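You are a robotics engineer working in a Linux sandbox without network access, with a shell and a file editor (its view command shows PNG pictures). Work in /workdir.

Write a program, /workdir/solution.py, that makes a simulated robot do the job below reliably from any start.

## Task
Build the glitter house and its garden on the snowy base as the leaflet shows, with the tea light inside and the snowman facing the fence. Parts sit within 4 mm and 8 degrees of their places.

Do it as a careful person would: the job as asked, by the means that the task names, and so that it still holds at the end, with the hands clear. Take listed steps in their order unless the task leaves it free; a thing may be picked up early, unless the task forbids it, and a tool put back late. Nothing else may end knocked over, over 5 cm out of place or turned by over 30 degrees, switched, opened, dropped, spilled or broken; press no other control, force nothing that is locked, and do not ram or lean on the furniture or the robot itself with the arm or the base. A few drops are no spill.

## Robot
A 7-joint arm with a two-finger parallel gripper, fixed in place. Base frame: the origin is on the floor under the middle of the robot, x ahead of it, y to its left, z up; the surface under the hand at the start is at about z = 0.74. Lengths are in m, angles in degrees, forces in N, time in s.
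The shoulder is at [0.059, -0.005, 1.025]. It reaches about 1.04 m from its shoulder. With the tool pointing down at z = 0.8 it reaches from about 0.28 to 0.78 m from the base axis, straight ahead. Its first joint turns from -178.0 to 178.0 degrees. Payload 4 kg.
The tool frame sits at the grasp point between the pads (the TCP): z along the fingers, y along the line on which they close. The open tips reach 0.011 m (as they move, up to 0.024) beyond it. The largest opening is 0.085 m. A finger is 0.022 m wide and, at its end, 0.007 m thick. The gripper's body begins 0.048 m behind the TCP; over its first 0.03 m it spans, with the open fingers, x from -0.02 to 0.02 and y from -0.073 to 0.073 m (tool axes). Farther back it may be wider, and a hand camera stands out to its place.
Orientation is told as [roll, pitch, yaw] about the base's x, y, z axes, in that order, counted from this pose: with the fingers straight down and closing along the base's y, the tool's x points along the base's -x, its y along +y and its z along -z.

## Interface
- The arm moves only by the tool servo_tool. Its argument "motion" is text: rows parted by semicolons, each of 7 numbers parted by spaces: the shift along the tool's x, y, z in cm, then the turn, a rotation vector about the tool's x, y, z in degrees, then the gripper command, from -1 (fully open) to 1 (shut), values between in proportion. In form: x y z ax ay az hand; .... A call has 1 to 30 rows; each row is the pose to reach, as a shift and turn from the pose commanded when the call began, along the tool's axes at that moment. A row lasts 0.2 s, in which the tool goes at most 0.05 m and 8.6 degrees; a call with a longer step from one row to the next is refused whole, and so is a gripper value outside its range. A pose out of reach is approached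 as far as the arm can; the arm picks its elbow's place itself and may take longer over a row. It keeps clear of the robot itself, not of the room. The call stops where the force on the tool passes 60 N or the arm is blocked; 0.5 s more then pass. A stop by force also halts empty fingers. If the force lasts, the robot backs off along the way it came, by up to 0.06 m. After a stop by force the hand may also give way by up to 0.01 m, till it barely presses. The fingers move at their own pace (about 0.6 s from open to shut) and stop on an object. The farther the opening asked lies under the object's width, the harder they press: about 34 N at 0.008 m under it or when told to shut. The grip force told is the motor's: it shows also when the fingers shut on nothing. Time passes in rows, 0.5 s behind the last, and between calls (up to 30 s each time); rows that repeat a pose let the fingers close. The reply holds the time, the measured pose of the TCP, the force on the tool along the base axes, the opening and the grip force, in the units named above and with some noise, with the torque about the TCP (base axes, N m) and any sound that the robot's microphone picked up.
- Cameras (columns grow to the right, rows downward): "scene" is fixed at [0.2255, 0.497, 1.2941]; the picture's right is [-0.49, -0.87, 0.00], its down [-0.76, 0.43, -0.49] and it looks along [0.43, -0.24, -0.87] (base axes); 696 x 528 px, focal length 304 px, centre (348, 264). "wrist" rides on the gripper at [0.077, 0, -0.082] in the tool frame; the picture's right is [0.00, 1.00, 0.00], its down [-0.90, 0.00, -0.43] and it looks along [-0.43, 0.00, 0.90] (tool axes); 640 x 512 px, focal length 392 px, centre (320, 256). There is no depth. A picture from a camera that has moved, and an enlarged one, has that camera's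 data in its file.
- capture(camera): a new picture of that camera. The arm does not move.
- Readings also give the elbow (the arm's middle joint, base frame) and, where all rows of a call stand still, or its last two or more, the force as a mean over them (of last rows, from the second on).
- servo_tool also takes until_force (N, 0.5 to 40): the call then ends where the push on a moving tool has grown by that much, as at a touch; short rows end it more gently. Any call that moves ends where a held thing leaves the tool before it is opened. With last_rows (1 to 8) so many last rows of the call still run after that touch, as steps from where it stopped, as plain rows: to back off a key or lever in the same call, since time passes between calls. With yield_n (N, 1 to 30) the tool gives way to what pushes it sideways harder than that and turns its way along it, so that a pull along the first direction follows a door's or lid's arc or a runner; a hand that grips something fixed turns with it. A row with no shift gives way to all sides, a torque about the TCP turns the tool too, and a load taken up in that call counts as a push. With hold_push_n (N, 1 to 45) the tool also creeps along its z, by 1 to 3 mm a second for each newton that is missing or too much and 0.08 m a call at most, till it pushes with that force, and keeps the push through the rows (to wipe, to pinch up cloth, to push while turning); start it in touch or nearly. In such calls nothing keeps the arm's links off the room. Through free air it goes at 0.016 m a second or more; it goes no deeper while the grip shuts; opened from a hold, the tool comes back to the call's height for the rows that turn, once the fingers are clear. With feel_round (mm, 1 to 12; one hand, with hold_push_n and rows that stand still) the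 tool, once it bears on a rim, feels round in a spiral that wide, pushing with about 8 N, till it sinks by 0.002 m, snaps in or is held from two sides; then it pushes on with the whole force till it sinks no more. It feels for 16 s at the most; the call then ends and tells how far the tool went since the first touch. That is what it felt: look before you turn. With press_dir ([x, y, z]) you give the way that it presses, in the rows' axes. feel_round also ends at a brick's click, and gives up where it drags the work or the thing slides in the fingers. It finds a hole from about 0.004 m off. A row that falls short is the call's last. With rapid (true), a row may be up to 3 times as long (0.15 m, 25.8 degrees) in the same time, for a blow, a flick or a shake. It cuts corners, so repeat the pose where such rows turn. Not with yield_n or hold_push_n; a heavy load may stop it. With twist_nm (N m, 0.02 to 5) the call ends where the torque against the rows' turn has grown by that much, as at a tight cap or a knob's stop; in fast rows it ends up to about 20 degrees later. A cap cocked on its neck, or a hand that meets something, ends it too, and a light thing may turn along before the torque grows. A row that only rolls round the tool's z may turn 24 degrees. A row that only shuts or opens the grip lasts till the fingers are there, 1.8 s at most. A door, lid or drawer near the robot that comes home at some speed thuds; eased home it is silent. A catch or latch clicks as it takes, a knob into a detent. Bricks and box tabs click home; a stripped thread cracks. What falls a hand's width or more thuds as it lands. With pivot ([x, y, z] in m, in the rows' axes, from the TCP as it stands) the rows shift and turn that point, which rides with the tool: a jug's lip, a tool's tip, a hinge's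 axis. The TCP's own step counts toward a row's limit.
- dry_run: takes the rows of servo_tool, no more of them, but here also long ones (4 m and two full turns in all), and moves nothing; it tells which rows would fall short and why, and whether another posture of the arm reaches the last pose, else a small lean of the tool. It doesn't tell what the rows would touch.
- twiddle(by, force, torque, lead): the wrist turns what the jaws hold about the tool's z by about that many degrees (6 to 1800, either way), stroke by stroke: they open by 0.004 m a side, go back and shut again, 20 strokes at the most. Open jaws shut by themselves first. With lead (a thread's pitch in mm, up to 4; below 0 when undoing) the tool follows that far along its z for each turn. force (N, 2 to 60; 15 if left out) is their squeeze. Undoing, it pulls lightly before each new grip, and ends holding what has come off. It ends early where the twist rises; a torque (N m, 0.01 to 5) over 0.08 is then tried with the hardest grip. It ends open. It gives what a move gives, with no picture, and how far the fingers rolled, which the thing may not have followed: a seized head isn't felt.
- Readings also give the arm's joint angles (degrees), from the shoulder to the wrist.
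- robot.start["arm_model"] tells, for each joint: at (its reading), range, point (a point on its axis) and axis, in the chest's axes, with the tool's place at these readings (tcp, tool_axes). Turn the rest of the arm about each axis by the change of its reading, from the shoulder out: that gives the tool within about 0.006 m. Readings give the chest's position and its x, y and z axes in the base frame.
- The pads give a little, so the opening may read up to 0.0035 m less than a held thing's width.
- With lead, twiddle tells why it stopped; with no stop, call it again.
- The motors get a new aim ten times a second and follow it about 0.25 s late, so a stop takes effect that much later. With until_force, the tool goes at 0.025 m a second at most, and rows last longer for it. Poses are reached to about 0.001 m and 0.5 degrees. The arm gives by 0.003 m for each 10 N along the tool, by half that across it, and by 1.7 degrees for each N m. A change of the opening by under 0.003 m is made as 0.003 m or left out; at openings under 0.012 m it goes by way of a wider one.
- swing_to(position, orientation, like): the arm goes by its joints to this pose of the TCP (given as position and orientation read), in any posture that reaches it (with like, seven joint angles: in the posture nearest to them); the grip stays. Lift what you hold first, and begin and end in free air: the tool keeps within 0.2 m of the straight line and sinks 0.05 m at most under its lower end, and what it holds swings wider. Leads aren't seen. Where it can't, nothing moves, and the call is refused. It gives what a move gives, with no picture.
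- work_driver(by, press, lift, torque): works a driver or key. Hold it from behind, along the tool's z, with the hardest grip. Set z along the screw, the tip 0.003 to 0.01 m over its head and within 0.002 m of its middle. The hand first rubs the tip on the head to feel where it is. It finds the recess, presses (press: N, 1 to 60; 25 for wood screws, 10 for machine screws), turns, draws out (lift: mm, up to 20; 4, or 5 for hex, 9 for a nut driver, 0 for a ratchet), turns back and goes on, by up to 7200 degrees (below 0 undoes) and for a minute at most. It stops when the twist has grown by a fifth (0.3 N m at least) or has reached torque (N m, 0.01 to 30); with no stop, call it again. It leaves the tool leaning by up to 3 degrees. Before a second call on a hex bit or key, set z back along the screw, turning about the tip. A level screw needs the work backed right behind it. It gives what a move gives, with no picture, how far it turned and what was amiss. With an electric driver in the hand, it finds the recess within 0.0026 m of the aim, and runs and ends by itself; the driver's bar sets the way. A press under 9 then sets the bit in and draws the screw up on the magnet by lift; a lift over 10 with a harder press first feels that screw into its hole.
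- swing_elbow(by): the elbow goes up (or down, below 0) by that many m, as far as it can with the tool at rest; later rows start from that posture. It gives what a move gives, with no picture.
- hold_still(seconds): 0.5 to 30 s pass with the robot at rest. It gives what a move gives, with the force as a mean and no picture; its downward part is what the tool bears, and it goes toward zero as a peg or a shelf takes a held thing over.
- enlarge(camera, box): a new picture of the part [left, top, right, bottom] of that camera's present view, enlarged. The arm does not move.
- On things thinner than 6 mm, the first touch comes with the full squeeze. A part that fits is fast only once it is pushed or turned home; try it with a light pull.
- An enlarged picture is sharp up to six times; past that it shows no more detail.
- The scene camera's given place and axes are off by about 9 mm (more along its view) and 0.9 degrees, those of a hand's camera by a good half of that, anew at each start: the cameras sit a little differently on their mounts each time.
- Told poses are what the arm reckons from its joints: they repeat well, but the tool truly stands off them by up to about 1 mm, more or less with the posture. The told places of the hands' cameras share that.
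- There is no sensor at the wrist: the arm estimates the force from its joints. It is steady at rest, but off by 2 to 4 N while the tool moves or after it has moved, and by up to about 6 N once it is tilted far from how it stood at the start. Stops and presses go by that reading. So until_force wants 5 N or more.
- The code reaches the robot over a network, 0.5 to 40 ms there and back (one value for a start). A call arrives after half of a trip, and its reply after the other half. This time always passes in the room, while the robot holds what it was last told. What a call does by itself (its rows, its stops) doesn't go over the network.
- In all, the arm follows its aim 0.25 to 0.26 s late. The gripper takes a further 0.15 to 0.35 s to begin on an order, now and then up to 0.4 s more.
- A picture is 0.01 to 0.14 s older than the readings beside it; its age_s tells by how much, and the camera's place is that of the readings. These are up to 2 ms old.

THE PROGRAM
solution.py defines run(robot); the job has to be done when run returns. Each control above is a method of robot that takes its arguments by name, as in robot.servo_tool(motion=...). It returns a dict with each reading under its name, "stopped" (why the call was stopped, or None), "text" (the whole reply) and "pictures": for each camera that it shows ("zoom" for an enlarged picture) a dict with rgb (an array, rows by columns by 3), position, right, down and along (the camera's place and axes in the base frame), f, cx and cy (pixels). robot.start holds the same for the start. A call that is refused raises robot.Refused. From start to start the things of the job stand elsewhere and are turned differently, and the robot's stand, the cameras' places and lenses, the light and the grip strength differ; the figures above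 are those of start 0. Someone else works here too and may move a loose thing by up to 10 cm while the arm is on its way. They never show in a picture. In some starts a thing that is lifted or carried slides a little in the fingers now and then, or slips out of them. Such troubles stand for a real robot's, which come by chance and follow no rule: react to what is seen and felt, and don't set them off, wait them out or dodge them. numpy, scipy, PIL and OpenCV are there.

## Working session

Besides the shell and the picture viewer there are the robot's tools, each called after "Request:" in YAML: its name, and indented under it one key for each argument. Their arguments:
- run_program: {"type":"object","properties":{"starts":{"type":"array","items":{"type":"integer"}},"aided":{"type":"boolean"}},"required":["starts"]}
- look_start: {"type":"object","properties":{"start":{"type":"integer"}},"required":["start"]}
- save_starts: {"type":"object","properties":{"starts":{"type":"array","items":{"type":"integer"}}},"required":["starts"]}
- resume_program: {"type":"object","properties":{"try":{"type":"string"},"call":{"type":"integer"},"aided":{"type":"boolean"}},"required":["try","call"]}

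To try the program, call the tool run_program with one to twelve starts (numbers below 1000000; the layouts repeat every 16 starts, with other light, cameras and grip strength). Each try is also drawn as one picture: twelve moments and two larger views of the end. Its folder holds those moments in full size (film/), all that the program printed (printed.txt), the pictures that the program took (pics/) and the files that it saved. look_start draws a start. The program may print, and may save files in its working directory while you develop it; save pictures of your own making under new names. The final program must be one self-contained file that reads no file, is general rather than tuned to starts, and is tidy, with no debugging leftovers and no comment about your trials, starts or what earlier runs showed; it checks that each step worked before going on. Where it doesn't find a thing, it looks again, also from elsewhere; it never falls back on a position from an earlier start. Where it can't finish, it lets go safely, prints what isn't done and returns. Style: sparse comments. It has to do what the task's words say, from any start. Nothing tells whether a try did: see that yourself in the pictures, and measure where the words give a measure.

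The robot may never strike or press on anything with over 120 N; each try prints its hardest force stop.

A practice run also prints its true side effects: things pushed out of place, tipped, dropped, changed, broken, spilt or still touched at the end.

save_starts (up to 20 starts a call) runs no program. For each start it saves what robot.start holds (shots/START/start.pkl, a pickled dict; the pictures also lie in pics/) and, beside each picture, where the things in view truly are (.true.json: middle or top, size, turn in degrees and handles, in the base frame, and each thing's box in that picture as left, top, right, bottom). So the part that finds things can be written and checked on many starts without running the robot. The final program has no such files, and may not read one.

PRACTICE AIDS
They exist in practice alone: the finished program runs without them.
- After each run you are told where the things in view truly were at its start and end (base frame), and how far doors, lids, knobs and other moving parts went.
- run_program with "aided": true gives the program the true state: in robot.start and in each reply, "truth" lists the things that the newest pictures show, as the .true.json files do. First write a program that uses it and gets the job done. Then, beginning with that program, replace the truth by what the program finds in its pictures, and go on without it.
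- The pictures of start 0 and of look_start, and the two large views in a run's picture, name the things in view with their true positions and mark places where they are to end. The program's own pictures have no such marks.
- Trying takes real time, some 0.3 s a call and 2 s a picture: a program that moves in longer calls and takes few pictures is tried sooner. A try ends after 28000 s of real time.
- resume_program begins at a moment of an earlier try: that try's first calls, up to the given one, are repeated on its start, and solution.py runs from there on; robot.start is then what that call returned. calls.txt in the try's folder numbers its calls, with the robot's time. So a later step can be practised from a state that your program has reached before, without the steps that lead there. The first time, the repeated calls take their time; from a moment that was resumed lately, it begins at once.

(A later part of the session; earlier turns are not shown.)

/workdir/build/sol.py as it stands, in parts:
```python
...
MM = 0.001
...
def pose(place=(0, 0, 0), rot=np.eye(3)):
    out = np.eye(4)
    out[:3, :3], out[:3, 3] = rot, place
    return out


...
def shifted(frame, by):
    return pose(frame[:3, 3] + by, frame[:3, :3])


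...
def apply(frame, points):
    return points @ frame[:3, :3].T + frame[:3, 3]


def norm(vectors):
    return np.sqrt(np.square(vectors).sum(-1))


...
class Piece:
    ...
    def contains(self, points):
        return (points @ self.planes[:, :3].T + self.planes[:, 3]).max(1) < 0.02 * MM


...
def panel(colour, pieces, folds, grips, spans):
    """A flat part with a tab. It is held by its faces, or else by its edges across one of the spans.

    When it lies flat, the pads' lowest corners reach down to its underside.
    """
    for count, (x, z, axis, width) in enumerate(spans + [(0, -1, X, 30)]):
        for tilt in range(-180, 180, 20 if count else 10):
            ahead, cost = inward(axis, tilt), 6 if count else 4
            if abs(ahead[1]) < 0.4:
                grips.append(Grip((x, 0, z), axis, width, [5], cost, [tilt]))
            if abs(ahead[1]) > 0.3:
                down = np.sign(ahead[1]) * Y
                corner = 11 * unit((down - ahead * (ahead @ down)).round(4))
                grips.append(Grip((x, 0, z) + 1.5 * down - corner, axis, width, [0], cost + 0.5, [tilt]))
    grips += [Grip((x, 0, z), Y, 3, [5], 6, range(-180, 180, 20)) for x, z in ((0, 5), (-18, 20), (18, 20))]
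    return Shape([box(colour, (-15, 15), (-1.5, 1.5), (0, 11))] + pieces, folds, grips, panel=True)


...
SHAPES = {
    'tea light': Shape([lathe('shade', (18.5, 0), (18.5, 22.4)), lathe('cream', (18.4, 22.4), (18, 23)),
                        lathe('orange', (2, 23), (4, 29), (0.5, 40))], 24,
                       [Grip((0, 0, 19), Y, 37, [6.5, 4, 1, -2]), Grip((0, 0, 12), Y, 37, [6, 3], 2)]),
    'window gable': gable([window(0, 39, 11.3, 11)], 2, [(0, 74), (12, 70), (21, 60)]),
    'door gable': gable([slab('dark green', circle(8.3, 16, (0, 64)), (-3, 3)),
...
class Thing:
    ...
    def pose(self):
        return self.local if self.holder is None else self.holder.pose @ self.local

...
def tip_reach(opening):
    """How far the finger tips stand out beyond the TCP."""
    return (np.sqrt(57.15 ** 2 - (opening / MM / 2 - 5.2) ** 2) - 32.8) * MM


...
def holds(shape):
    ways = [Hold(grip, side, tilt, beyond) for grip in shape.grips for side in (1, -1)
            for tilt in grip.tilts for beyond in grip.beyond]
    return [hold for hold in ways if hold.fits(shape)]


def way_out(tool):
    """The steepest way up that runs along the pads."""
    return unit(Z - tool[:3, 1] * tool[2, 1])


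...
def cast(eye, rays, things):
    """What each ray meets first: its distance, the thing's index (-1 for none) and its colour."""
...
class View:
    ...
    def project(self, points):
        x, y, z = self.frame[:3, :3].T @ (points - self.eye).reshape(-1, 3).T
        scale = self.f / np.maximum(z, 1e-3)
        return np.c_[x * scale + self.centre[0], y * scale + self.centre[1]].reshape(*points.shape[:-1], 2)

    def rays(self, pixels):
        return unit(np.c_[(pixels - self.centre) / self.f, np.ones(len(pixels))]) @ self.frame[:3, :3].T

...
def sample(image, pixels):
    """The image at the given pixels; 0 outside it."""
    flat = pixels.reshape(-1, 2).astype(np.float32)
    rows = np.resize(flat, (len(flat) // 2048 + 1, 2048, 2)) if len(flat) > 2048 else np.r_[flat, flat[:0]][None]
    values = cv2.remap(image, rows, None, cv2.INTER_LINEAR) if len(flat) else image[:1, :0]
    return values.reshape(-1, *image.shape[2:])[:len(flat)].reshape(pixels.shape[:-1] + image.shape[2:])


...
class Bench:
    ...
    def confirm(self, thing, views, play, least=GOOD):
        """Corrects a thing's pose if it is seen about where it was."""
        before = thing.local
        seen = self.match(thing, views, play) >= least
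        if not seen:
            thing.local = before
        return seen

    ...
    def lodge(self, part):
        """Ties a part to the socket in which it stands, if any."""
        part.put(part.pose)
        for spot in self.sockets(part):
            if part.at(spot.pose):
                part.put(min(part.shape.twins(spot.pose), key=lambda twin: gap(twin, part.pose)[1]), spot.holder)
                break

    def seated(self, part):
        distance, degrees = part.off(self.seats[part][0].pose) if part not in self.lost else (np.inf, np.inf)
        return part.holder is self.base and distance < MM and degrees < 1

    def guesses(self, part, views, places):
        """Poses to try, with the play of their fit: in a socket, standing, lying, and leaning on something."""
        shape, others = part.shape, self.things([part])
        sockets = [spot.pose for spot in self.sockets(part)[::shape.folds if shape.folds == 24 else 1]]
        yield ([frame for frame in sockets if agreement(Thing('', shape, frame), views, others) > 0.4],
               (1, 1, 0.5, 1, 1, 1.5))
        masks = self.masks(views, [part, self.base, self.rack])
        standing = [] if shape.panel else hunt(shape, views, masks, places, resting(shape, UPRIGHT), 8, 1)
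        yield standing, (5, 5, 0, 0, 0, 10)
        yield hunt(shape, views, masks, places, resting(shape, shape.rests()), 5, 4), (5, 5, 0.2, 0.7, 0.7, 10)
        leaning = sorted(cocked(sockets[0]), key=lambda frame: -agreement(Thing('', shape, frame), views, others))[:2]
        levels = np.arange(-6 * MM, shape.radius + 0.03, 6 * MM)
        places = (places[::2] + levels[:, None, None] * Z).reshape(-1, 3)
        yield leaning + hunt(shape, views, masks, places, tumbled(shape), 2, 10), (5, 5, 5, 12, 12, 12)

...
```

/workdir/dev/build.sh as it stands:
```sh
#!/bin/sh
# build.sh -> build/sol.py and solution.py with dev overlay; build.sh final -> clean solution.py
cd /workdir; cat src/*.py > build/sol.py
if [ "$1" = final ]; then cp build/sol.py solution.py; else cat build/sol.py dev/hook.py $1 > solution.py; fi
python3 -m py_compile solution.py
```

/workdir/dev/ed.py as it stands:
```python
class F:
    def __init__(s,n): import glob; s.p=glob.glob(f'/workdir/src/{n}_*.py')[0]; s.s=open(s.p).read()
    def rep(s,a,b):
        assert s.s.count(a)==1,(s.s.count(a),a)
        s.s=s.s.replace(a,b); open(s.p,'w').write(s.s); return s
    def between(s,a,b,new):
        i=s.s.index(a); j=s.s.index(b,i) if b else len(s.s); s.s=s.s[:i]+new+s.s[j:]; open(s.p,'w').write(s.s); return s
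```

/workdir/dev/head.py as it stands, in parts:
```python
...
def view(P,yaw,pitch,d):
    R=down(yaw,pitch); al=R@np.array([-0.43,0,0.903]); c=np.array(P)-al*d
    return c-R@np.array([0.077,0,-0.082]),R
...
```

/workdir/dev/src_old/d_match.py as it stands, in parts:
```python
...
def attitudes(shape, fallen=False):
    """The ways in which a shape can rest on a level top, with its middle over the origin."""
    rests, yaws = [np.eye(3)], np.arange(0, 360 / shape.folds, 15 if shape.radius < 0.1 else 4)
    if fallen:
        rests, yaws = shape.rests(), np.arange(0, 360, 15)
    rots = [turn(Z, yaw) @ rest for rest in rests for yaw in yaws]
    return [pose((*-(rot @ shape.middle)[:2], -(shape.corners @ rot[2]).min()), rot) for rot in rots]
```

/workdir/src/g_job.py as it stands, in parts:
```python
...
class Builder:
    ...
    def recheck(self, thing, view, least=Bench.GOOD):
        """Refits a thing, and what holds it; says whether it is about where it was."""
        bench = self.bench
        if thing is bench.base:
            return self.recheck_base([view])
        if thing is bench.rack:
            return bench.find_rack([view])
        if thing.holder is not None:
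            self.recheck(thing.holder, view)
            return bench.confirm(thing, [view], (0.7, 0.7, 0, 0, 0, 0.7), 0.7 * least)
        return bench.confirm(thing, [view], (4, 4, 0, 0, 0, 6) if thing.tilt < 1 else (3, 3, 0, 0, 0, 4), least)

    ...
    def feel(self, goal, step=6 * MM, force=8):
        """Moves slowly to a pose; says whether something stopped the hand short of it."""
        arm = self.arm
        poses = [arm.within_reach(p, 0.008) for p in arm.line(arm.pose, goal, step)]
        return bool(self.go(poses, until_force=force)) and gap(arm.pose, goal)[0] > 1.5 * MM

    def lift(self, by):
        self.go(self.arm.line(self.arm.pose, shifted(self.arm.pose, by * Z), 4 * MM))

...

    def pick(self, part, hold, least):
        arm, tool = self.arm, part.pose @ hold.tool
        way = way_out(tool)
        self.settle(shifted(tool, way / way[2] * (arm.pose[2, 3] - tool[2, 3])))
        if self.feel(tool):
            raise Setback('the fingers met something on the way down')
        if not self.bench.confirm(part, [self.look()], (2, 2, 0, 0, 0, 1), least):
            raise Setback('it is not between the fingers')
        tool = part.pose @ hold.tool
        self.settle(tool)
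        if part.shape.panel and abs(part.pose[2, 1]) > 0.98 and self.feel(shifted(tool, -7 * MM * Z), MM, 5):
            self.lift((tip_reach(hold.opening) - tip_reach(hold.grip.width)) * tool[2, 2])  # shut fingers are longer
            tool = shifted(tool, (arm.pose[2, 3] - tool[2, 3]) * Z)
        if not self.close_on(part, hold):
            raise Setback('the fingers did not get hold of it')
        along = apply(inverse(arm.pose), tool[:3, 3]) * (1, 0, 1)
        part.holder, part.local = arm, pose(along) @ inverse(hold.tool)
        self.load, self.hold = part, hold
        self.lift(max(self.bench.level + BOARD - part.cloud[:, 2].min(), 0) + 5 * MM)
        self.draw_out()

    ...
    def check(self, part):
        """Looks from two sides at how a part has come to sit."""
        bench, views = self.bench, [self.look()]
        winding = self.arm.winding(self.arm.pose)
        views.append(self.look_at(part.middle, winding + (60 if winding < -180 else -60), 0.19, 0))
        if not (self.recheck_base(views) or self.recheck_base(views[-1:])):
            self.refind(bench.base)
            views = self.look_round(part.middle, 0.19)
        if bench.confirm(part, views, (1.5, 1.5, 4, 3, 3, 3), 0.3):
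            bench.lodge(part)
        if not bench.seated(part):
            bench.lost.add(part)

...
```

```bash
cd /workdir; sed -n '/^window gable/,/^blue tree/p' runs/023_start227/dev.txt | grep -v '!move\|touch F\|^     find\|   load' | cut -c1-140 | uniq | head -90
```

```text
window gable #62 t=145 q 0.80 lean 0  to seat [-0.7 2.4 0.7] yaw -0.2 tilt 0.0/0
   close True q 0.80 0.0/3.2/3.0 20.1N [-0.5 1.3 -0.3] yaw -0.3 tilt 0.0/1
   DROP #70 at [-25 58 153]
   !put_in: it slipped out of the fingers
   search #92 cpu 19 q 0.71 at [-62 11 27] [-0.7 2.0 1.0] yaw 0.0 tilt 90.1/90
window gable #95 t=231 q 0.59 lean 16 RESCUE[0 -0 -12] to bed [-0.1 1.5 1.0] yaw 0.0 tilt 90.1/90
   close False q 0.60 25.0/25.2/30.0 0.0N [0.2 1.7 1.0] yaw 0.0 tilt 90.1/90
window gable #106 t=248 q 0.77 lean 16 RESCUE[0 -0 -12] to bed [-1.0 1.6 1.0] yaw 0.0 tilt 90.1/90
   close False q 0.70 25.0/25.2/30.0 0.0N [-1.3 1.9 1.0] yaw 0.0 tilt 90.1/90
window gable #116 t=263 q 0.63 lean 16 RESCUE[0 -0 -12] to bed [-0.0 1.7 1.0] yaw 0.0 tilt 90.1/90
   close False q 0.60 25.0/25.6/30.0 0.1N [0.1 2.1 1.0] yaw 0.0 tilt 90.1/90
window gable #128 t=282 q 0.76 lean 16 RESCUE[0 -0 -12] to bed [-0.9 2.0 1.0] yaw 0.0 tilt 90.1/90
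   close False q 0.68 25.0/25.2/30.0 0.0N [-1.0 2.1 1.0] yaw 0.0 tilt 90.1/90
window gable #139 t=297 q 0.60 lean 16 RESCUE[0 -0 -12] to bed [0.2 1.7 1.0] yaw 0.0 tilt 90.1/90
   close False q 0.57 25.0/25.2/30.0 0.0N [0.4 1.7 1.0] yaw 0.0 tilt 90.1/90
window gable #150 t=315 q 0.80 lean 16 RESCUE[0 -0 -12] to bed [-0.9 1.9 1.0] yaw 0.0 tilt 90.1/90
   close False q 0.74 25.0/25.2/30.0 0.0N [-1.1 1.8 1.0] yaw 0.0 tilt 90.1/90
window gable #161 t=330 q 0.60 lean 16 RESCUE[0 -0 -12] to bed [0.1 1.9 1.0] yaw 0.0 tilt 90.1/90
   close False q 0.59 25.0/25.2/30.0 0.1N [0.1 1.8 1.0] yaw 0.0 tilt 90.1/90
GIVE UP the window gable could not be put in place
low wall #171 t=346 q 0.72 lean 10  to seat [-0.1 2.0 0.7] yaw -0.2 tilt 0.0/0
   close True q 0.77 0.0/3.2/3.0 20.1N [-0.9 1.4 -0.3] yaw -0.3 tilt 0.0/2
   DROP #187 at [-55 3 79]
   in #189 lean 10 off 0.1 0.2
   confirm fails low wall #194 0.29
   sits True q 0.29 [-12.8 9.5 -5.3] yaw -1.7 tilt 0.0/65
low wall #197 t=386 q 0.67 lean 0  to seat [0.2 1.3 0.7] yaw -0.3 tilt 0.0/0
   close True q 0.80 0.0/2.8/3.0 19.9N [-1.0 1.6 -0.3] yaw -0.3 tilt 0.0/0
   DROP #206 at [-188 -61 137]
   !put_in: it slipped out of the fingers
   amiss ['tea light', 'window gable', 'low wall']
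   search #231 cpu 11 q 0.80 at [-185 -68 34] [-1.0 1.9 -0.3] yaw -0.2 tilt 0.0/1
low wall #235 t=474 q 0.79 lean 0  to seat [-1.0 1.9 -0.3] yaw -0.2 tilt 0.0/1
   close True q 0.79 0.0/2.8/3.0 19.7N [-1.0 2.0 -0.3] yaw -0.5 tilt 0.0/0
   wiggle #250
   in #252 lean 0 off 0.4 0.6
   sits True q 0.76 [-0.3 1.2 -0.3] yaw 0.5 tilt 0.0/0
   amiss ['tea light', 'window gable', 'low wall']
   !search: it was not found
   !inspect: it was not found
      #379 STOP stopped in row 4: the arm was blocked (hand on something outside); the F [-2.9 -4.1 3.8]
   !search: stopped in row 4: the arm was blocked (hand on something outside); the commanded pose is now the measured one
   !approach: stopped in row 4: the arm was blocked (hand on something outside); the commanded pose is now the measured one
   !approach: the hand has no room or reach to take it
GIVE UP the tea light could not be put in place
door gable #390 t=900 q 0.56 lean 0  to seat [-0.4 1.6 0.7] yaw -0.3 tilt 0.0/0
   close True q 0.54 0.0/2.8/3.0 19.9N [-0.4 1.2 -0.3] yaw -0.3 tilt 0.0/0
   DROP #400 at [-25 -6 175]
   !put_in: it slipped out of the fingers
   amiss ['window gable', 'low wall', 'door gable']
   search #424 cpu 36 q 0.42 at [-64 14 23] [-31.4 52.8 -40.1] yaw 0.0 tilt 84.3/32
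door gable #428 t=1012 q 0.33 lean 64 RESCUE[0 -9 51] to stand [-26.0 62.4 -27.1] yaw 0.0 tilt 84.3/52
   confirm fails door gable #432 0.33
   amiss ['window gable', 'low wall']
   search #451 cpu 33 q 0.29 at [-63 13 23] [-23.0 69.5 -23.0] yaw 0.0 tilt 92.2/58
door gable #454 t=1102 q 0.26 lean 52 RESCUE[0 7 48] to stand [-21.3 72.0 -23.0] yaw 0.0 tilt 92.2/58
   confirm fails door gable #464 0.36
   amiss ['window gable', 'low wall']
   search #482 cpu 23 q 0.68 at [2 -33 23] [0.4 1.4 1.7] yaw 0.0 tilt 91.7/90
door gable #485 t=1200 q 0.58 lean 32  to stand [0.7 0.7 1.7] yaw 0.0 tilt 91.7/90
      #492 STOP stopped in row 4: the held thing left the tool; the commanded pose is  F [0.8 0.7 1.8]
   close False q 0.51 59.0/59.6/64.0 0.3N [0.7 -3.1 1.7] yaw 0.0 tilt 91.7/90
door gable #495 t=1214 q 0.59 lean 32  to stand [-0.2 0.8 1.7] yaw 0.0 tilt 91.7/90
   close False q 0.55 59.0/56.4/64.0 4.0N [0.6 -1.4 1.7] yaw 0.0 tilt 91.7/90
door gable #510 t=1236 q 0.65 lean 32  to stand [-0.2 2.0 1.7] yaw 0.0 tilt 91.7/90
   close True q 0.59 59.0/63.6/64.0 18.9N [-0.5 0.8 1.7] yaw 0.0 tilt 91.7/90
   drew out #519 [-7 3 1]
   wiggle #531
   in #533 lean 60 off 1.7 1.4
   confirm fails door gable #540 0.19
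   amiss ['window gable', 'low wall']
   search #561 cpu 8 q 0.79 at [-186 -68 52] [-2.7 0.1 -0.3] yaw 0.0 tilt 0.0/4
door gable #565 t=1350 q 0.22 lean 0  to seat [-0.8 2.6 -0.3] yaw 0.2 tilt 0.0/4
   close True q 0.30 0.0/2.8/3.0 19.8N [0.7 -0.1 -0.3] yaw 0.2 tilt 0.0/0
   wiggle #582
   feel_round #585
   in #587 lean 0 off 4.2 0.5
   sits False q 0.71 [-0.1 1.2 -0.0] yaw 0.2 tilt 6.2/6
   amiss ['window gable', 'low wall']
   search #610 cpu 18 q 0.70 at [-20 -1 54] [0.0 1.4 -1.5] yaw -179.7 tilt 4.0/6
door gable #613 t=1467 q 0.46 lean 4  to seat [-1.6 2.0 -1.5] yaw -179.3 tilt 4.0/6
   close True q 0.47 0.0/2.8/3.0 20.1N [-1.5 2.3 -1.5] yaw -179.3 tilt 4.0/6
   drew out #621 [-7 3 -0]
   wiggle #631
   feel_round #634
   in #636 lean 1 off 4.2 1.3
   sits False q 0.75 [0.5 1.3 0.0] yaw -179.4 tilt 5.4/6
GIVE UP the door gable could not be put in place
blue tree #643 t=1526 q 0.88 lean 0  to seat [0.3 1.3 0.7] yaw 0.0 tilt 0.0/0
```

```bash
cd /workdir/dev; cat calls.py; python3 calls.py 023_start236 388 398 door; python3 calls.py 023_start233 297 306 door;  python3 calls.py 023_start233 324 333 door; python3 calls.py 023_start227 183 195 wall
```

```text
import sys,pickle,glob,numpy as np
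C=pickle.load(open(sorted(glob.glob(f"/workdir/runs/{sys.argv[1]}*/calls.pkl"),key=len)[0],'rb')); name=sys.argv[4] if len(sys.argv)>4 else '?'
for n,k,r,T,txt in C:
    if int(sys.argv[2])<=n<=int(sys.argv[3]):
        t=[u for u in T or [] if name in u['name']]; t=min(t,key=lambda u:np.linalg.norm(np.array(u['centre'])-(r['position'] or 0))) if t else None
        print(n,k[:5],r['time'],r['position'] and (np.array(r['position'])*1000).round(1).tolist(),r['contact_force'],r['opening'] and round(r['opening']*1000,1),r['finger_force'],(r['stopped'] or '')[15:45],t and ((np.array(t['centre'])*1000).round().astype(int).tolist(),t['tilt'],t['size'][2]),txt[:100])
388 servo 808.6 [345.2, 566.4, 795.7] [2.5, 1.4, -3.1] 75.3 0.0  ([346, 584, 753], 93, 0.091) 
389 captu None None None None None  ([346, 584, 753], 93, 0.091) 
390 servo 809.4 [346.9, 566.3, 795.4] [1.1, -0.1, -2.3] 75.3 0.1  ([346, 584, 753], 93, 0.091) 
391 servo 810.7 [343.3, 573.9, 774.8] [2.1, 0.0, -1.6] 75.3 0.1  ([346, 584, 753], 93, 0.091) 
392 captu None None None None None  ([346, 584, 753], 93, 0.091) 
393 servo 811.5 [344.6, 574.2, 775.3] [2.7, 0.7, -1.9] 75.3 0.2  ([346, 584, 753], 93, 0.091) 
394 servo 812.2 [343.6, 573.6, 775.5] [1.6, -0.4, -2.8] 75.3 0.0  ([346, 584, 753], 93, 0.091) 
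395 servo 813.9 [343.6, 573.6, 775.5] [1.5, -0.3, -2.7] 59.1 0.0  ([345, 585, 753], 93, 0.091) 
396 servo 815.6 [343.8, 573.8, 774.5] [2.3, -0.9, -3.1] 67.2 0.0  ([345, 585, 753], 93, 0.091) 
397 servo 818.0 [348.1, 565.8, 798.3] [1.9, 1.4, -1.7] 75.3 0.0  ([345, 585, 753], 93, 0.091) 
398 captu None None None None None  ([345, 585, 753], 93, 0.091) 
297 servo 638.2 [604.8, 324.9, 797.3] [4.1, -1.4, 3.1] 75.2 0.0  ([603, 322, 761], 90, 0.091) 
298 captu None None None None None  ([603, 322, 761], 90, 0.091) 
299 servo 639.0 [604.5, 324.9, 797.1] [4.9, -2.5, 2.0] 75.2 0.1  ([603, 322, 761], 90, 0.091) 
300 servo 640.2 [605.8, 323.8, 782.2] [3.8, -3.8, 2.6] 75.2 0.1  ([603, 322, 761], 90, 0.091) 
301 captu None None None None None  ([603, 322, 761], 90, 0.091) 
302 servo 641.0 [605.4, 324.2, 781.1] [3.9, -3.8, 1.6] 75.2 0.0  ([603, 322, 761], 90, 0.091) 
303 servo 643.0 [605.2, 323.3, 779.0] [3.7, -3.4, 2.3] 75.2 0.0 7: the force on the tool chang ([603, 322, 761], 90, 0.091) 
304 servo 643.9 [605.5, 323.4, 780.7] [4.0, -2.6, 0.3] 75.2 0.1  ([603, 322, 761], 90, 0.091) 
305 servo 645.2 [605.9, 324.3, 782.9] [3.4, -1.2, 2.9] 55.7 1.5 4: the held thing left the too ([606, 319, 761], 90, 0.091) 
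306 servo 646.6 [606.0, 324.2, 782.9] [4.1, -2.0, 0.3] 63.6 0.2  ([606, 319, 761], 90, 0.091) 
324 servo 678.4 [609.9, 318.8, 804.7] [2.9, -1.4, -0.5] 75.7 0.1  ([608, 316, 761], 90, 0.091) 
325 captu None None None None None  ([608, 316, 761], 90, 0.091) 
326 servo 679.2 [609.8, 319.0, 804.7] [3.0, -1.6, -0.4] 75.7 0.1  ([608, 316, 761], 90, 0.091) 
327 servo 680.9 [610.0, 316.7, 780.5] [2.0, -1.6, 1.6] 75.7 0.2  ([608, 316, 761], 90, 0.091) 
328 captu None None None None None  ([608, 316, 761], 90, 0.091) 
329 servo 681.7 [609.6, 316.9, 781.9] [2.4, -1.9, 0.7] 75.7 0.0  ([608, 316, 761], 90, 0.091) 
330 servo 683.9 [610.3, 317.7, 778.8] [2.2, -1.6, 1.4] 75.7 0.1 8: the force on the tool chang ([608, 316, 761], 90, 0.091) 
331 servo 684.8 [609.5, 316.9, 780.6] [2.1, -1.1, 0.1] 75.7 0.0  ([608, 316, 761], 90, 0.091) 
332 servo 686.5 [609.6, 317.4, 781.1] [2.0, -2.0, 0.5] 63.6 18.5  ([608, 316, 761], 90, 0.091) 
333 servo 687.7 [610.2, 316.8, 786.6] [1.9, -1.7, 0.1] 63.6 18.0  ([609, 316, 767], 90, 0.091) 
183 servo 363.6 [476.8, 435.7, 841.6] [0.1, -1.8, 4.8] 2.8 20.0  ([494, 453, 798], 1, 0.055) 
184 captu None None None None None  ([351, 490, 749], 0, 0.018) 
185 servo 365.0 [479.3, 440.1, 840.4] [0.4, -0.6, -0.5] 3.2 19.7 2: the force on the tool chang ([496, 459, 797], 4, 0.055) 
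186 servo 368.9 [480.0, 438.6, 818.8] [1.9, 0.4, -0.6] 14.0 0.1  ([499, 456, 797], 12, 0.055) 
187 servo 370.6 [479.9, 438.6, 818.8] [1.6, -0.1, -1.0] 2.8 19.9  ([498, 457, 798], 4, 0.055) 
188 servo 371.9 [479.9, 438.6, 818.8] [1.6, -0.2, -1.0] 2.8 19.9  ([498, 457, 798], 5, 0.055) 
189 captu None None None None None  ([351, 490, 749], 0, 0.018) 
190 servo 373.8 [479.9, 438.6, 818.8] [1.6, -0.1, -1.0] 10.8 0.0  ([496, 459, 797], 6, 0.055) 
191 servo 375.2 [480.3, 438.8, 842.9] [1.0, -1.0, -1.0] 10.8 0.1  ([494, 460, 797], 3, 0.055) 
192 captu None None None None None  ([351, 490, 749], 0, 0.018) 
193 servo 378.8 [501.2, 456.5, 864.2] [-0.4, -0.5, -0.6] 10.8 0.1  ([509, 448, 780], 65, 0.055) 
194 captu None None None None None  ([351, 490, 749], 0, 0.018) 
195 servo 383.9 [355.4, 480.1, 880.3] [1.5, -0.3, -1.3] 14.0 0.1  ([336, 473, 774], 0, 0.055) 
```

```bash
cd /workdir; sed -n '/^fence/,$p' runs/023_start236/dev.txt | grep -v '!move\|touch F\|   load' | cut -c1-140 | uniq | head -40; echo =====; sed -n '/^blue tree/,/^gold/p' runs/023_start227/dev.txt | grep -v '!move\|touch F\|^     find' | cut -c1-140 | uniq | head -40;  echo =====; sed -n '/^green tree/,/^present/p' runs/023_start224/dev.txt | grep -v '!move\|touch F\|^     find' | cut -c1-140 | uniq | head -40
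```

```text
fence #879 t=1777 q 0.62 lean 10  to seat [-0.9 0.1 1.5] yaw -0.4 tilt 0.0/0
   close True q 0.66 0.0/3.3/3.0 25.9N [0.4 -0.1 1.5] yaw -0.2 tilt 0.0/0
   DROP #887 at [70 -16 157]
   !put_in: it slipped out of the fingers
     find fence #901 2s 0.00 
     find fence #901 8s 0.74 [-1.0 -0.7 1.1] yaw 0.2 tilt 14.2/15
     find fence #912 6s 0.42 [-2.0 2.3 -0.7] yaw 0.0 tilt 50.6/15
   amiss ['door gable']
     find door gable #901 3s 0.00 
   search #912 cpu 22 q 0.42 at [96 -9 34] [-2.0 2.3 -0.7] yaw 0.0 tilt 50.6/15
   !approach: the hand has no room or reach to take it
GIVE UP the fence could not be put in place
fence #926 t=1901 q 0.70 lean 0  to seat [-0.8 -0.0 1.5] yaw -0.5 tilt 0.0/0
   close True q 0.76 0.0/2.7/3.0 25.8N [-0.7 -0.2 1.5] yaw 0.6 tilt 0.0/0
   DROP #935 at [8 -58 156]
   !put_in: it slipped out of the fingers
     find fence #947 2s 0.68 [0.0 -0.1 1.5] yaw -0.1 tilt 0.0/0
     find fence #957 6s 0.73 [0.0 -0.1 1.5] yaw -0.1 tilt 0.0/0
   amiss ['door gable', 'fence']
     find door gable #947 3s 0.00 
     find fence #947 4s 0.00 
   search #957 cpu 18 q 0.73 at [22 -58 25] [0.0 -0.1 1.5] yaw -0.1 tilt 0.0/0
fence #957 t=1962 q 0.08 None [0.0 -0.1 1.5] yaw -0.1 tilt 0.0/0
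   amiss ['door gable', 'fence']
     find door gable #978 1s 0.00 
     find door gable #978 9s 0.65 [-0.7 0.0 3.0] yaw 0.0 tilt 92.4/92
     find door gable #987 7s 0.63 [-0.7 0.0 3.5] yaw 0.0 tilt 92.2/92
   search #987 cpu 20 q 0.63 at [140 -129 15] [-0.7 0.0 3.5] yaw 0.0 tilt 92.2/92
     find fence #997 2s 0.00 
     find fence #997 7s 0.41 [-2.0 1.0 -0.0] yaw 0.0 tilt 149.8/15
     find fence #1008 5s 0.00 
     find fence #997 2s 0.00 
     find fence #997 7s 0.21 [25.0 158.1 -2.2] yaw 0.0 tilt 31.0/15
     find fence #1017 5s 0.00 
     find fence #1030 2s 0.00 
     find fence #1030 9s 0.44 [618.7 -514.3 -8.0] yaw 0.0 tilt 115.8/15
     find fence #1040 4s 0.00 
     find fence #1030 2s 0.00 
     find fence #1030 9s 0.47 [0.6 -2.5 -0.5] yaw 0.0 tilt 41.5/15
     find fence #1052 6s 0.00 
=====
blue tree #643 t=1526 q 0.88 lean 0  to seat [0.3 1.3 0.7] yaw 0.0 tilt 0.0/0
   close True q 0.80 15.3/18.8/18.7 8.9N [0.6 1.2 -0.3] yaw 0.0 tilt 0.0/0
   DROP #652 at [-92 46 131]
   !put_in: it slipped out of the fingers
   amiss ['low wall', 'low wall']
   search #672 cpu 23 q 0.59 at [-119 88 21] [-0.5 2.2 -0.3] yaw 0.0 tilt 127.9/127
blue tree #675 t=1611 q 0.69 lean 12 RESCUE[0 0 2] to bed [0.0 1.9 -0.3] yaw 0.0 tilt 127.9/127
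   close True q 0.67 14.1/17.6/17.5 9.1N [0.3 1.9 -0.3] yaw 0.0 tilt 127.9/126
   load #686 s 0.90/0.94 moved [1.3 -0.4 1.1] [-0.1 5.8 1.2] err [-0.7 0.6 -0.8] yaw 0.0 tilt 97.7/90
   load #690 s 0.88/0.88 moved [0.2 0.1 2.4] [-0.0 0.2 -0.0] err [0.1 0.9 1.0] yaw 0.0 tilt 102.8/94
   in #690 lean 32 off 3.2 0.3
   !approach: the hand has no room or reach to take it
GIVE UP the low wall could not be put in place
blue tree #702 t=1660 q 0.79 lean 33  to stand [-0.0 0.6 1.0] yaw 0.0 tilt 103.1/102
   close True q 0.65 18.2/21.6/23.7 7.6N [0.4 1.2 1.0] yaw 0.0 tilt 103.1/102
   load #715 s 0.85/0.86 moved [-0.5 0.2 -1.0] [-0.4 0.5 0.0] err [-0.8 1.0 -0.3] yaw 0.0 tilt 0.5/1
   load #719 s 0.85/0.87 moved [0.0 -0.2 -0.1] [-0.1 -0.0 0.0] err [0.1 0.4 -1.0] yaw 0.0 tilt 0.2/0
   in #719 lean 70 off 0.9 0.2
blue tree #723 t=1690 q 0.87 lean 0  to seat [0.0 1.2 0.7] yaw 0.0 tilt 0.0/0
   close True q 0.79 15.3/18.8/18.7 9.6N [-1.2 1.4 -0.3] yaw 0.0 tilt 0.0/1
   load #734 s 0.59/0.59 moved [0.1 0.2 -8.7] [0.4 -0.2 0.0] err [-1.6 2.5 -6.5] yaw 0.0 tilt 0.6/24
   base? #734 [-4.4 -17.0 0.2] yaw 7.5 tilt 0.0/0
   amiss ['window gable', 'low wall', 'low wall']
   refound base #742 [-0.3 2.7 0.2] yaw 0.2 tilt 0.0/0
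   load #745 s 0.57/0.57 moved [0.2 0.3 -0.0] [0.2 -0.1 -0.0] err [-2.5 2.1 -6.6] yaw 0.0 tilt 0.6/25
   load #748 s 0.54/0.54 moved [0.2 0.3 0.2] [0.3 -0.1 -0.0] err [-2.1 2.5 -5.6] yaw 0.0 tilt 0.4/25
   load #752 s 0.58/0.58 moved [0.0 0.4 -0.7] [0.3 -0.0 -0.0] err [-2.5 2.3 -7.1] yaw 0.0 tilt 0.1/25
   wiggle #753
   load #755 s 0.57/0.57 moved [-0.1 0.4 0.2] [0.1 0.1 -0.0] err [-2.9 2.1 -6.5] yaw 0.0 tilt 0.5/29
      #756 STOP stopped in row 2: it sank and bears again, or is held from two sides;  F [0.7 1.2 -1.4]
   feel_round #756
   load #758 s 0.48/0.48 moved [0.3 -0.6 4.4] [0.0 -0.2 0.0] err [-3.2 3.1 -2.3] yaw 0.0 tilt 0.4/57
   load #761 s 0.47/0.47 moved [0.2 -0.1 0.8] [0.0 -0.1 0.0] err [-3.3 4.0 -1.5] yaw 0.0 tilt 0.0/57
   load #764 s 0.41/0.44 moved [0.1 -0.3 0.3] [0.0 -0.1 0.0] err [-3.4 3.7 -0.7] yaw 0.0 tilt 0.1/57
      #766 STOP stopped in row 8: the held thing left the tool; the commanded pose is  F [-0.3 -0.1 0.2]
   !put_in: it slipped out of the fingers
   amiss ['low wall']
   search #786 cpu 20 q 0.61 at [-122 78 20] [-1.4 1.5 -0.2] yaw 0.0 tilt 127.0/125
blue tree #788 t=1835 q 0.64 lean 14 RESCUE[0 0 2] to bed [-0.4 1.4 -0.2] yaw 0.0 tilt 127.0/125
   close True q 0.70 14.1/17.2/17.5 7.6N [-0.3 0.3 1.8] yaw 0.0 tilt 127.0/119
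=====
green tree #463 t=945 q 0.87 lean 0  to seat [0.6 0.0 0.1] yaw 0.0 tilt 0.0/0
   close True q 0.83 19.9/22.8/23.3 11.2N [-0.6 -0.2 -0.9] yaw 0.0 tilt 0.0/1
      #471 STOP stopped in row 6: the held thing left the tool; the commanded pose is  F [-2.2 -2.3 -1.1]
   !put_in: it slipped out of the fingers
   search #494 cpu 4 q 0.73 at [151 -276 12] [0.2 -0.1 -0.5] yaw 0.0 tilt 101.9/101
green tree #497 t=1012 q 0.73 lean 32  to stand [0.7 -0.3 -0.5] yaw 0.0 tilt 101.9/101
   close True q 0.62 24.0/26.4/27.4 7.6N [1.6 0.8 -0.5] yaw 0.0 tilt 101.9/101
      #505 STOP stopped in row 8: the held thing left the tool; the commanded pose is  F [-1.0 -2.3 -2.9]
   !put_in: it slipped out of the fingers
   search #531 cpu 4 q 0.73 at [142 -257 12] [0.4 -0.1 -0.6] yaw 0.0 tilt 101.9/101
green tree #533 t=1086 q 0.76 lean 32  to stand [0.9 0.2 -0.6] yaw 0.0 tilt 101.9/101
   close True q 0.68 24.0/26.4/27.4 8.4N [0.7 0.6 -0.6] yaw 0.0 tilt 101.9/101
   DROP #544 at [193 -238 63]
   !put_in: it slipped out of the fingers
   search #568 cpu 3 q 0.78 at [192 -234 12] [0.9 0.5 -0.6] yaw 0.0 tilt 101.9/101
green tree #573 t=1170 q 0.78 lean 42  to stand [0.5 0.5 -0.6] yaw 0.0 tilt 101.9/101
   close True q 0.72 20.5/23.2/25.8 8.8N [-0.5 0.5 -0.6] yaw 0.0 tilt 101.9/101
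   load #585 s 0.70/0.75 moved [1.4 0.1 -0.0] [0.2 1.5 -0.0] err [-0.1 -2.3 -0.7] yaw 0.0 tilt 1.5/1
   load #588 s 0.69/0.69 moved [0.1 0.0 -0.0] [0.1 0.1 -0.0] err [0.2 -2.3 -0.9] yaw 0.0 tilt 0.1/2
   in #588 lean 62 off 0.1 0.1
green tree #593 t=1207 q 0.90 lean 0  to seat [-0.0 0.4 0.1] yaw 0.0 tilt 0.0/0
   close True q 0.86 19.9/23.2/23.3 11.3N [0.1 0.1 -0.9] yaw 0.0 tilt 0.0/0
   load #604 s 0.83/0.84 moved [0.3 -0.3 -0.3] [-0.2 -0.1 -0.0] err [-0.1 0.4 -1.2] yaw 0.0 tilt 0.1/0
   load #607 s 0.70/0.71 moved [0.2 -0.0 -0.0] [0.0 -0.0 0.0] err [0.3 0.2 -1.3] yaw 0.0 tilt 0.0/0
   load #611 s 0.75/0.75 moved [0.3 -0.0 0.2] [-0.0 -0.1 0.0] err [-0.4 0.4 -1.4] yaw 0.0 tilt 0.1/0
   in #611 lean 0 off 1.5 0.1
   sits True q 0.73 [-0.1 0.5 1.1] yaw 0.0 tilt 0.0/0
inspected #624
present #627 t=1267 q 0.72 lean 0  to seat [-0.3 0.3 -0.4] yaw 0.4 tilt 0.0/0
```

```bash
cd /workdir/dev; cat > /tmp/e.py <<'E'
import sys; sys.path.insert(0,'/workdir/dev')
from ed import F
F('a').rep("spans + [(0, -1, X, 30)]","spans + [(0, 6, X, 30)]")
F('e').rep('''        levels = np.arange(-6 * MM, shape.radius + 0.03, 6 * MM)
''','''        leaning += [] if part in self.lost else [part.pose]
        levels = np.arange(-6 * MM, shape.radius + 0.03, 6 * MM)
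''')
F('g').rep('''        if bench.confirm(part, views, (1.5, 1.5, 4, 3, 3, 3), 0.3):
            bench.lodge(part)
        if not bench.seated(part):
''','''        seen = bench.confirm(part, views, (1.5, 1.5, 4, 3, 3, 3), 0.3)
        bench.lodge(part)
        if not (seen and bench.seated(part)):
''').rep('''            return bench.confirm(thing, [view], (0.7, 0.7, 0, 0, 0, 0.7), 0.7 * least)
''','''            return any(bench.confirm(thing, [view], play, 0.7 * least)
                       for play in ((0.7, 0.7, 0, 0, 0, 0.7), (2, 2, 0, 3, 3, 0.7)))
''').rep('''        if part.shape.panel and abs(part.pose[2, 1]) > 0.98 and self.feel(shifted(tool, -7 * MM * Z), MM, 5):
            self.lift((tip_reach(hold.opening) - tip_reach(hold.grip.width)) * tool[2, 2])  # shut fingers are longer
            tool = shifted(tool, (arm.pose[2, 3] - tool[2, 3]) * Z)
''','''        if part.shape.panel and hold.grip.width > 5 * MM and abs(part.pose[2, 1]) > 0.75:
            self.reach_under(tool, hold)
''').rep('''    def pick(self, part, hold, least):
''','''    def reach_under(self, tool, hold):
        """Lowers the open finger tips beside a lying panel, down to what it lies on."""
        way = way_out(tool)
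        if self.feel(shifted(tool, -5 * MM * way), MM, 5):
            growth = (tip_reach(hold.opening) - tip_reach(hold.grip.width)) * tool[2, 2]  # shut fingers are longer
            self.lift(max(growth - 0.8 * MM, 0))

    def pick(self, part, hold, least):
''')
E
python3 /tmp/e.py; grep -n "along = apply" -B12 -A8 ../src/g_job.py
```

```text
301-        way = way_out(tool)
302-        self.settle(shifted(tool, way / way[2] * (arm.pose[2, 3] - tool[2, 3])))
303-        if self.feel(tool):
304-            raise Setback('the fingers met something on the way down')
305-        if not self.bench.confirm(part, [self.look()], (2, 2, 0, 0, 0, 1), least):
306-            raise Setback('it is not between the fingers')
307-        tool = part.pose @ hold.tool
308-        self.settle(tool)
309-        if part.shape.panel and hold.grip.width > 5 * MM and abs(part.pose[2, 1]) > 0.75:
310-            self.reach_under(tool, hold)
311-        if not self.close_on(part, hold):
312-            raise Setback('the fingers did not get hold of it')
313:        along = apply(inverse(arm.pose), tool[:3, 3]) * (1, 0, 1)
314-        part.holder, part.local = arm, pose(along) @ inverse(hold.tool)
315-        self.load, self.hold = part, hold
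316-        self.lift(max(self.bench.level + BOARD - part.cloud[:, 2].min(), 0) + 5 * MM)
317-        self.draw_out()
318-
319-    def draw_out(self):
320-        """Draws the load sideways from under what overhangs it."""
321-        arm, relief = self.arm, self.bench.relief([self.load])
```

```bash
cd /workdir/dev; cat > /tmp/e.py <<'E'
import sys; sys.path.insert(0,'/workdir/dev')
from ed import F
F('g').between('''    def reach_under(''','''    def pick(''','''    def reach_under(self, tool, hold):
        """Lowers the open finger tips beside a lying panel to what it lies on; returns the pose that grips it."""
        arm = self.arm
        if not self.feel(shifted(tool, -7 * MM * way_out(tool)), MM, 5):
            return tool
        growth = (tip_reach(hold.opening) - tip_reach(hold.grip.width)) * tool[2, 2]  # shut fingers are longer
        self.lift(max(growth - 0.8 * MM, 0))
        return shifted(tool, (arm.pose[2, 3] - tool[2, 3]) * Z)

''').rep("            self.reach_under(tool, hold)\n","            tool = self.reach_under(tool, hold)\n")
F('a').rep('''    return panel('brown', pickets + rails, 2, grips, [(0, 22, X, 49), (0, 18, Z, 36), (-12, 18, Z, 36), (12, 18, Z, 36)])
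''','''    return panel('brown', pickets + rails, 2, grips, [(0, 22, X, 49)] + [(x, 18, Z, 36) for x in (0, -12, 12)])
''')
F('d').rep('''    keep = clear & (owner == 0) & (inside == colours) & (outside != colours) & (depth > norm(places - view.eye) - 4 * MM)
''','''    keep = clear & (owner == 0) & (inside == colours) & (outside != colours) & (depth > distance - 4 * MM)
''').rep('''    clear = cast(view.eye, view.rays(pixels), scene)[0] > norm(places - view.eye) - 1.5 * MM
''','''    distance = norm(places - view.eye)
    clear = cast(view.eye, view.rays(pixels), scene)[0] > distance - 1.5 * MM
''').rep('''        slopes, misses, weights, (scale, sure, pixel) = np.vstack(slopes), np.hstack(misses), np.hstack(weights), np.vstack(scales).T
        change = np.zeros(7)
''','''        slopes, misses, weights = np.vstack(slopes), np.hstack(misses), np.hstack(weights)
        (scale, sure, pixel), change = np.vstack(scales).T, np.zeros(7)
''').rep('''        nearby += sample(cv2.blur(np.max(images, axis=0), narrow), view.project(places + apply(attitudes[0], shape.middle)) / 2)
''','''        pixels = view.project(places + apply(attitudes[0], shape.middle)) / 2
        nearby += sample(cv2.blur(np.max(images, axis=0), narrow), pixels)
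''')
F('f').rep('''        costs = [hold.cost for hold in ways] + np.where(abs(tools[..., 2, 1]) < 0.75, 10 * abs(tools[..., 2, 1]), np.inf)
''','''        slant = abs(tools[..., 2, 1])
        costs = [hold.cost for hold in ways] + np.where(slant < 0.75, 10 * slant, np.inf)
''')
E
python3 /tmp/e.py; ./build.sh; awk 'length>120{print FILENAME": "FNR": "length}' ../src/*.py
cat > c2.py <<'E'
from rl import *
# how much of each panel hold's pads really touches the panel (mm^2, the lesser pad)
for name in ('window gable','door gable','low wall','fence'):
    s=SHAPES[name]; out={}
    for h in holds(s):
        g=h.grip; x,z=np.mgrid[-10.75:11:.5,.25:30:.5].reshape(2,-1)*MM; a=[]
        for side in (-1,1):
            P=apply(h.tool,np.c_[x,np.full(len(x),side*(g.width/2-.8*MM)),tip_reach(g.width)-z])
            a.append(np.any([p.contains(P) for p in s.pieces],axis=0).sum()*.25)
        out.setdefault((round(g.width*1000),g.cost),[]).append(min(a))
    print(name,{k:(len(v),np.sort(v)[[0,len(v)//4,len(v)//2]].tolist()) for k,v in out.items()})
E
python3 c2.py
```

```text
window gable {(3, 0.0): (82, [364.5, 376.0, 433.25]), (3, 0.6): (160, [251.0, 317.0, 379.5]), (3, 1.05): (136, [262.0, 292.5, 336.75]), (64, 4): (20, [75.0, 75.75, 90.0]), (64, 4.5): (60, [9.25, 9.25, 10.5]), (64, 6): (12, [30.0, 30.0, 31.5]), (64, 6.5): (64, [9.25, 10.5, 12.0]), (30, 6): (2, [33.0, 33.0, 33.0]), (30, 6.5): (20, [9.25, 10.5, 10.5]), (3, 6): (58, [220.0, 315.25, 357.75])}
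door gable {(3, 0.0): (30, [186.25, 187.0, 194.25]), (3, 0.6): (48, [157.5, 158.75, 167.25]), (3, 1.1): (124, [267.75, 290.75, 339.25]), (64, 4): (20, [75.0, 75.75, 90.0]), (64, 4.5): (60, [9.25, 9.25, 10.5]), (64, 6): (12, [30.0, 30.0, 31.5]), (64, 6.5): (64, [9.25, 10.5, 12.0]), (30, 6): (2, [33.0, 33.0, 33.0]), (30, 6.5): (20, [9.25, 10.5, 10.5]), (3, 6): (58, [220.0, 315.25, 357.75])}
low wall {(3, 0.0): (214, [154.0, 368.0, 520.25]), (3, 0.5): (380, [154.0, 303.0, 435.0]), (3, 1.0): (360, [72.75, 168.0, 276.75]), (55, 4): (20, [81.0, 82.5, 82.5]), (55, 4.5): (60, [9.25, 9.25, 10.5]), (55, 6): (40, [27.0, 29.0, 32.0]), (55, 6.5): (128, [9.25, 10.25, 10.75]), (30, 6): (4, [33.0, 33.0, 35.0]), (30, 6.5): (20, [9.25, 10.5, 10.5]), (3, 6): (70, [220.0, 282.5, 318.0])}
fence {(3, 0.0): (216, [173.5, 285.25, 377.75]), (3, 0.43499999999999994): (368, [174.0, 258.0, 326.75]), (3, 0.75): (308, [171.75, 225.5, 268.25]), (49, 4): (20, [48.0, 49.0, 50.25]), (49, 4.5): (60, [9.25, 9.25, 10.5]), (36, 6): (36, [7.5, 8.0, 15.5]), (36, 6.5): (96, [0.0, 1.5, 2.5]), (30, 6): (2, [33.0, 33.0, 33.0]), (30, 6.5): (20, [9.25, 10.5, 10.5]), (3, 6): (92, [197.75, 221.75, 264.25])}
```

```bash
cd /workdir/dev; cat > /tmp/e.py <<'E'
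import sys; sys.path.insert(0,'/workdir/dev')
from ed import F
F('a').rep("[(x, 18, Z, 36) for x in (0, -12, 12)]","[(x, 18, Z, 36) for x in (-4.4, 4.4)]")
E
python3 /tmp/e.py; echo "_DROP.update(names=('window gable','door gable','low wall','fence','snowman','lamp post'),go_on=True,seed=5,span=(0.5,9))" > drop_c.py; ./build.sh dev/drop_c.py; python3 c2.py | tail -1 | cut -c150-
```

```text
(49, 4): (20, [48.0, 49.0, 50.25]), (49, 4.5): (60, [9.25, 9.25, 10.5]), (36, 6): (24, [10.5, 10.5, 12.25]), (36, 6.5): (64, [3.25, 3.5, 3.5]), (30, 6): (2, [33.0, 33.0, 33.0]), (30, 6.5): (20, [9.25, 10.5, 10.5]), (3, 6): (92, [197.75, 221.75, 264.25])}
```

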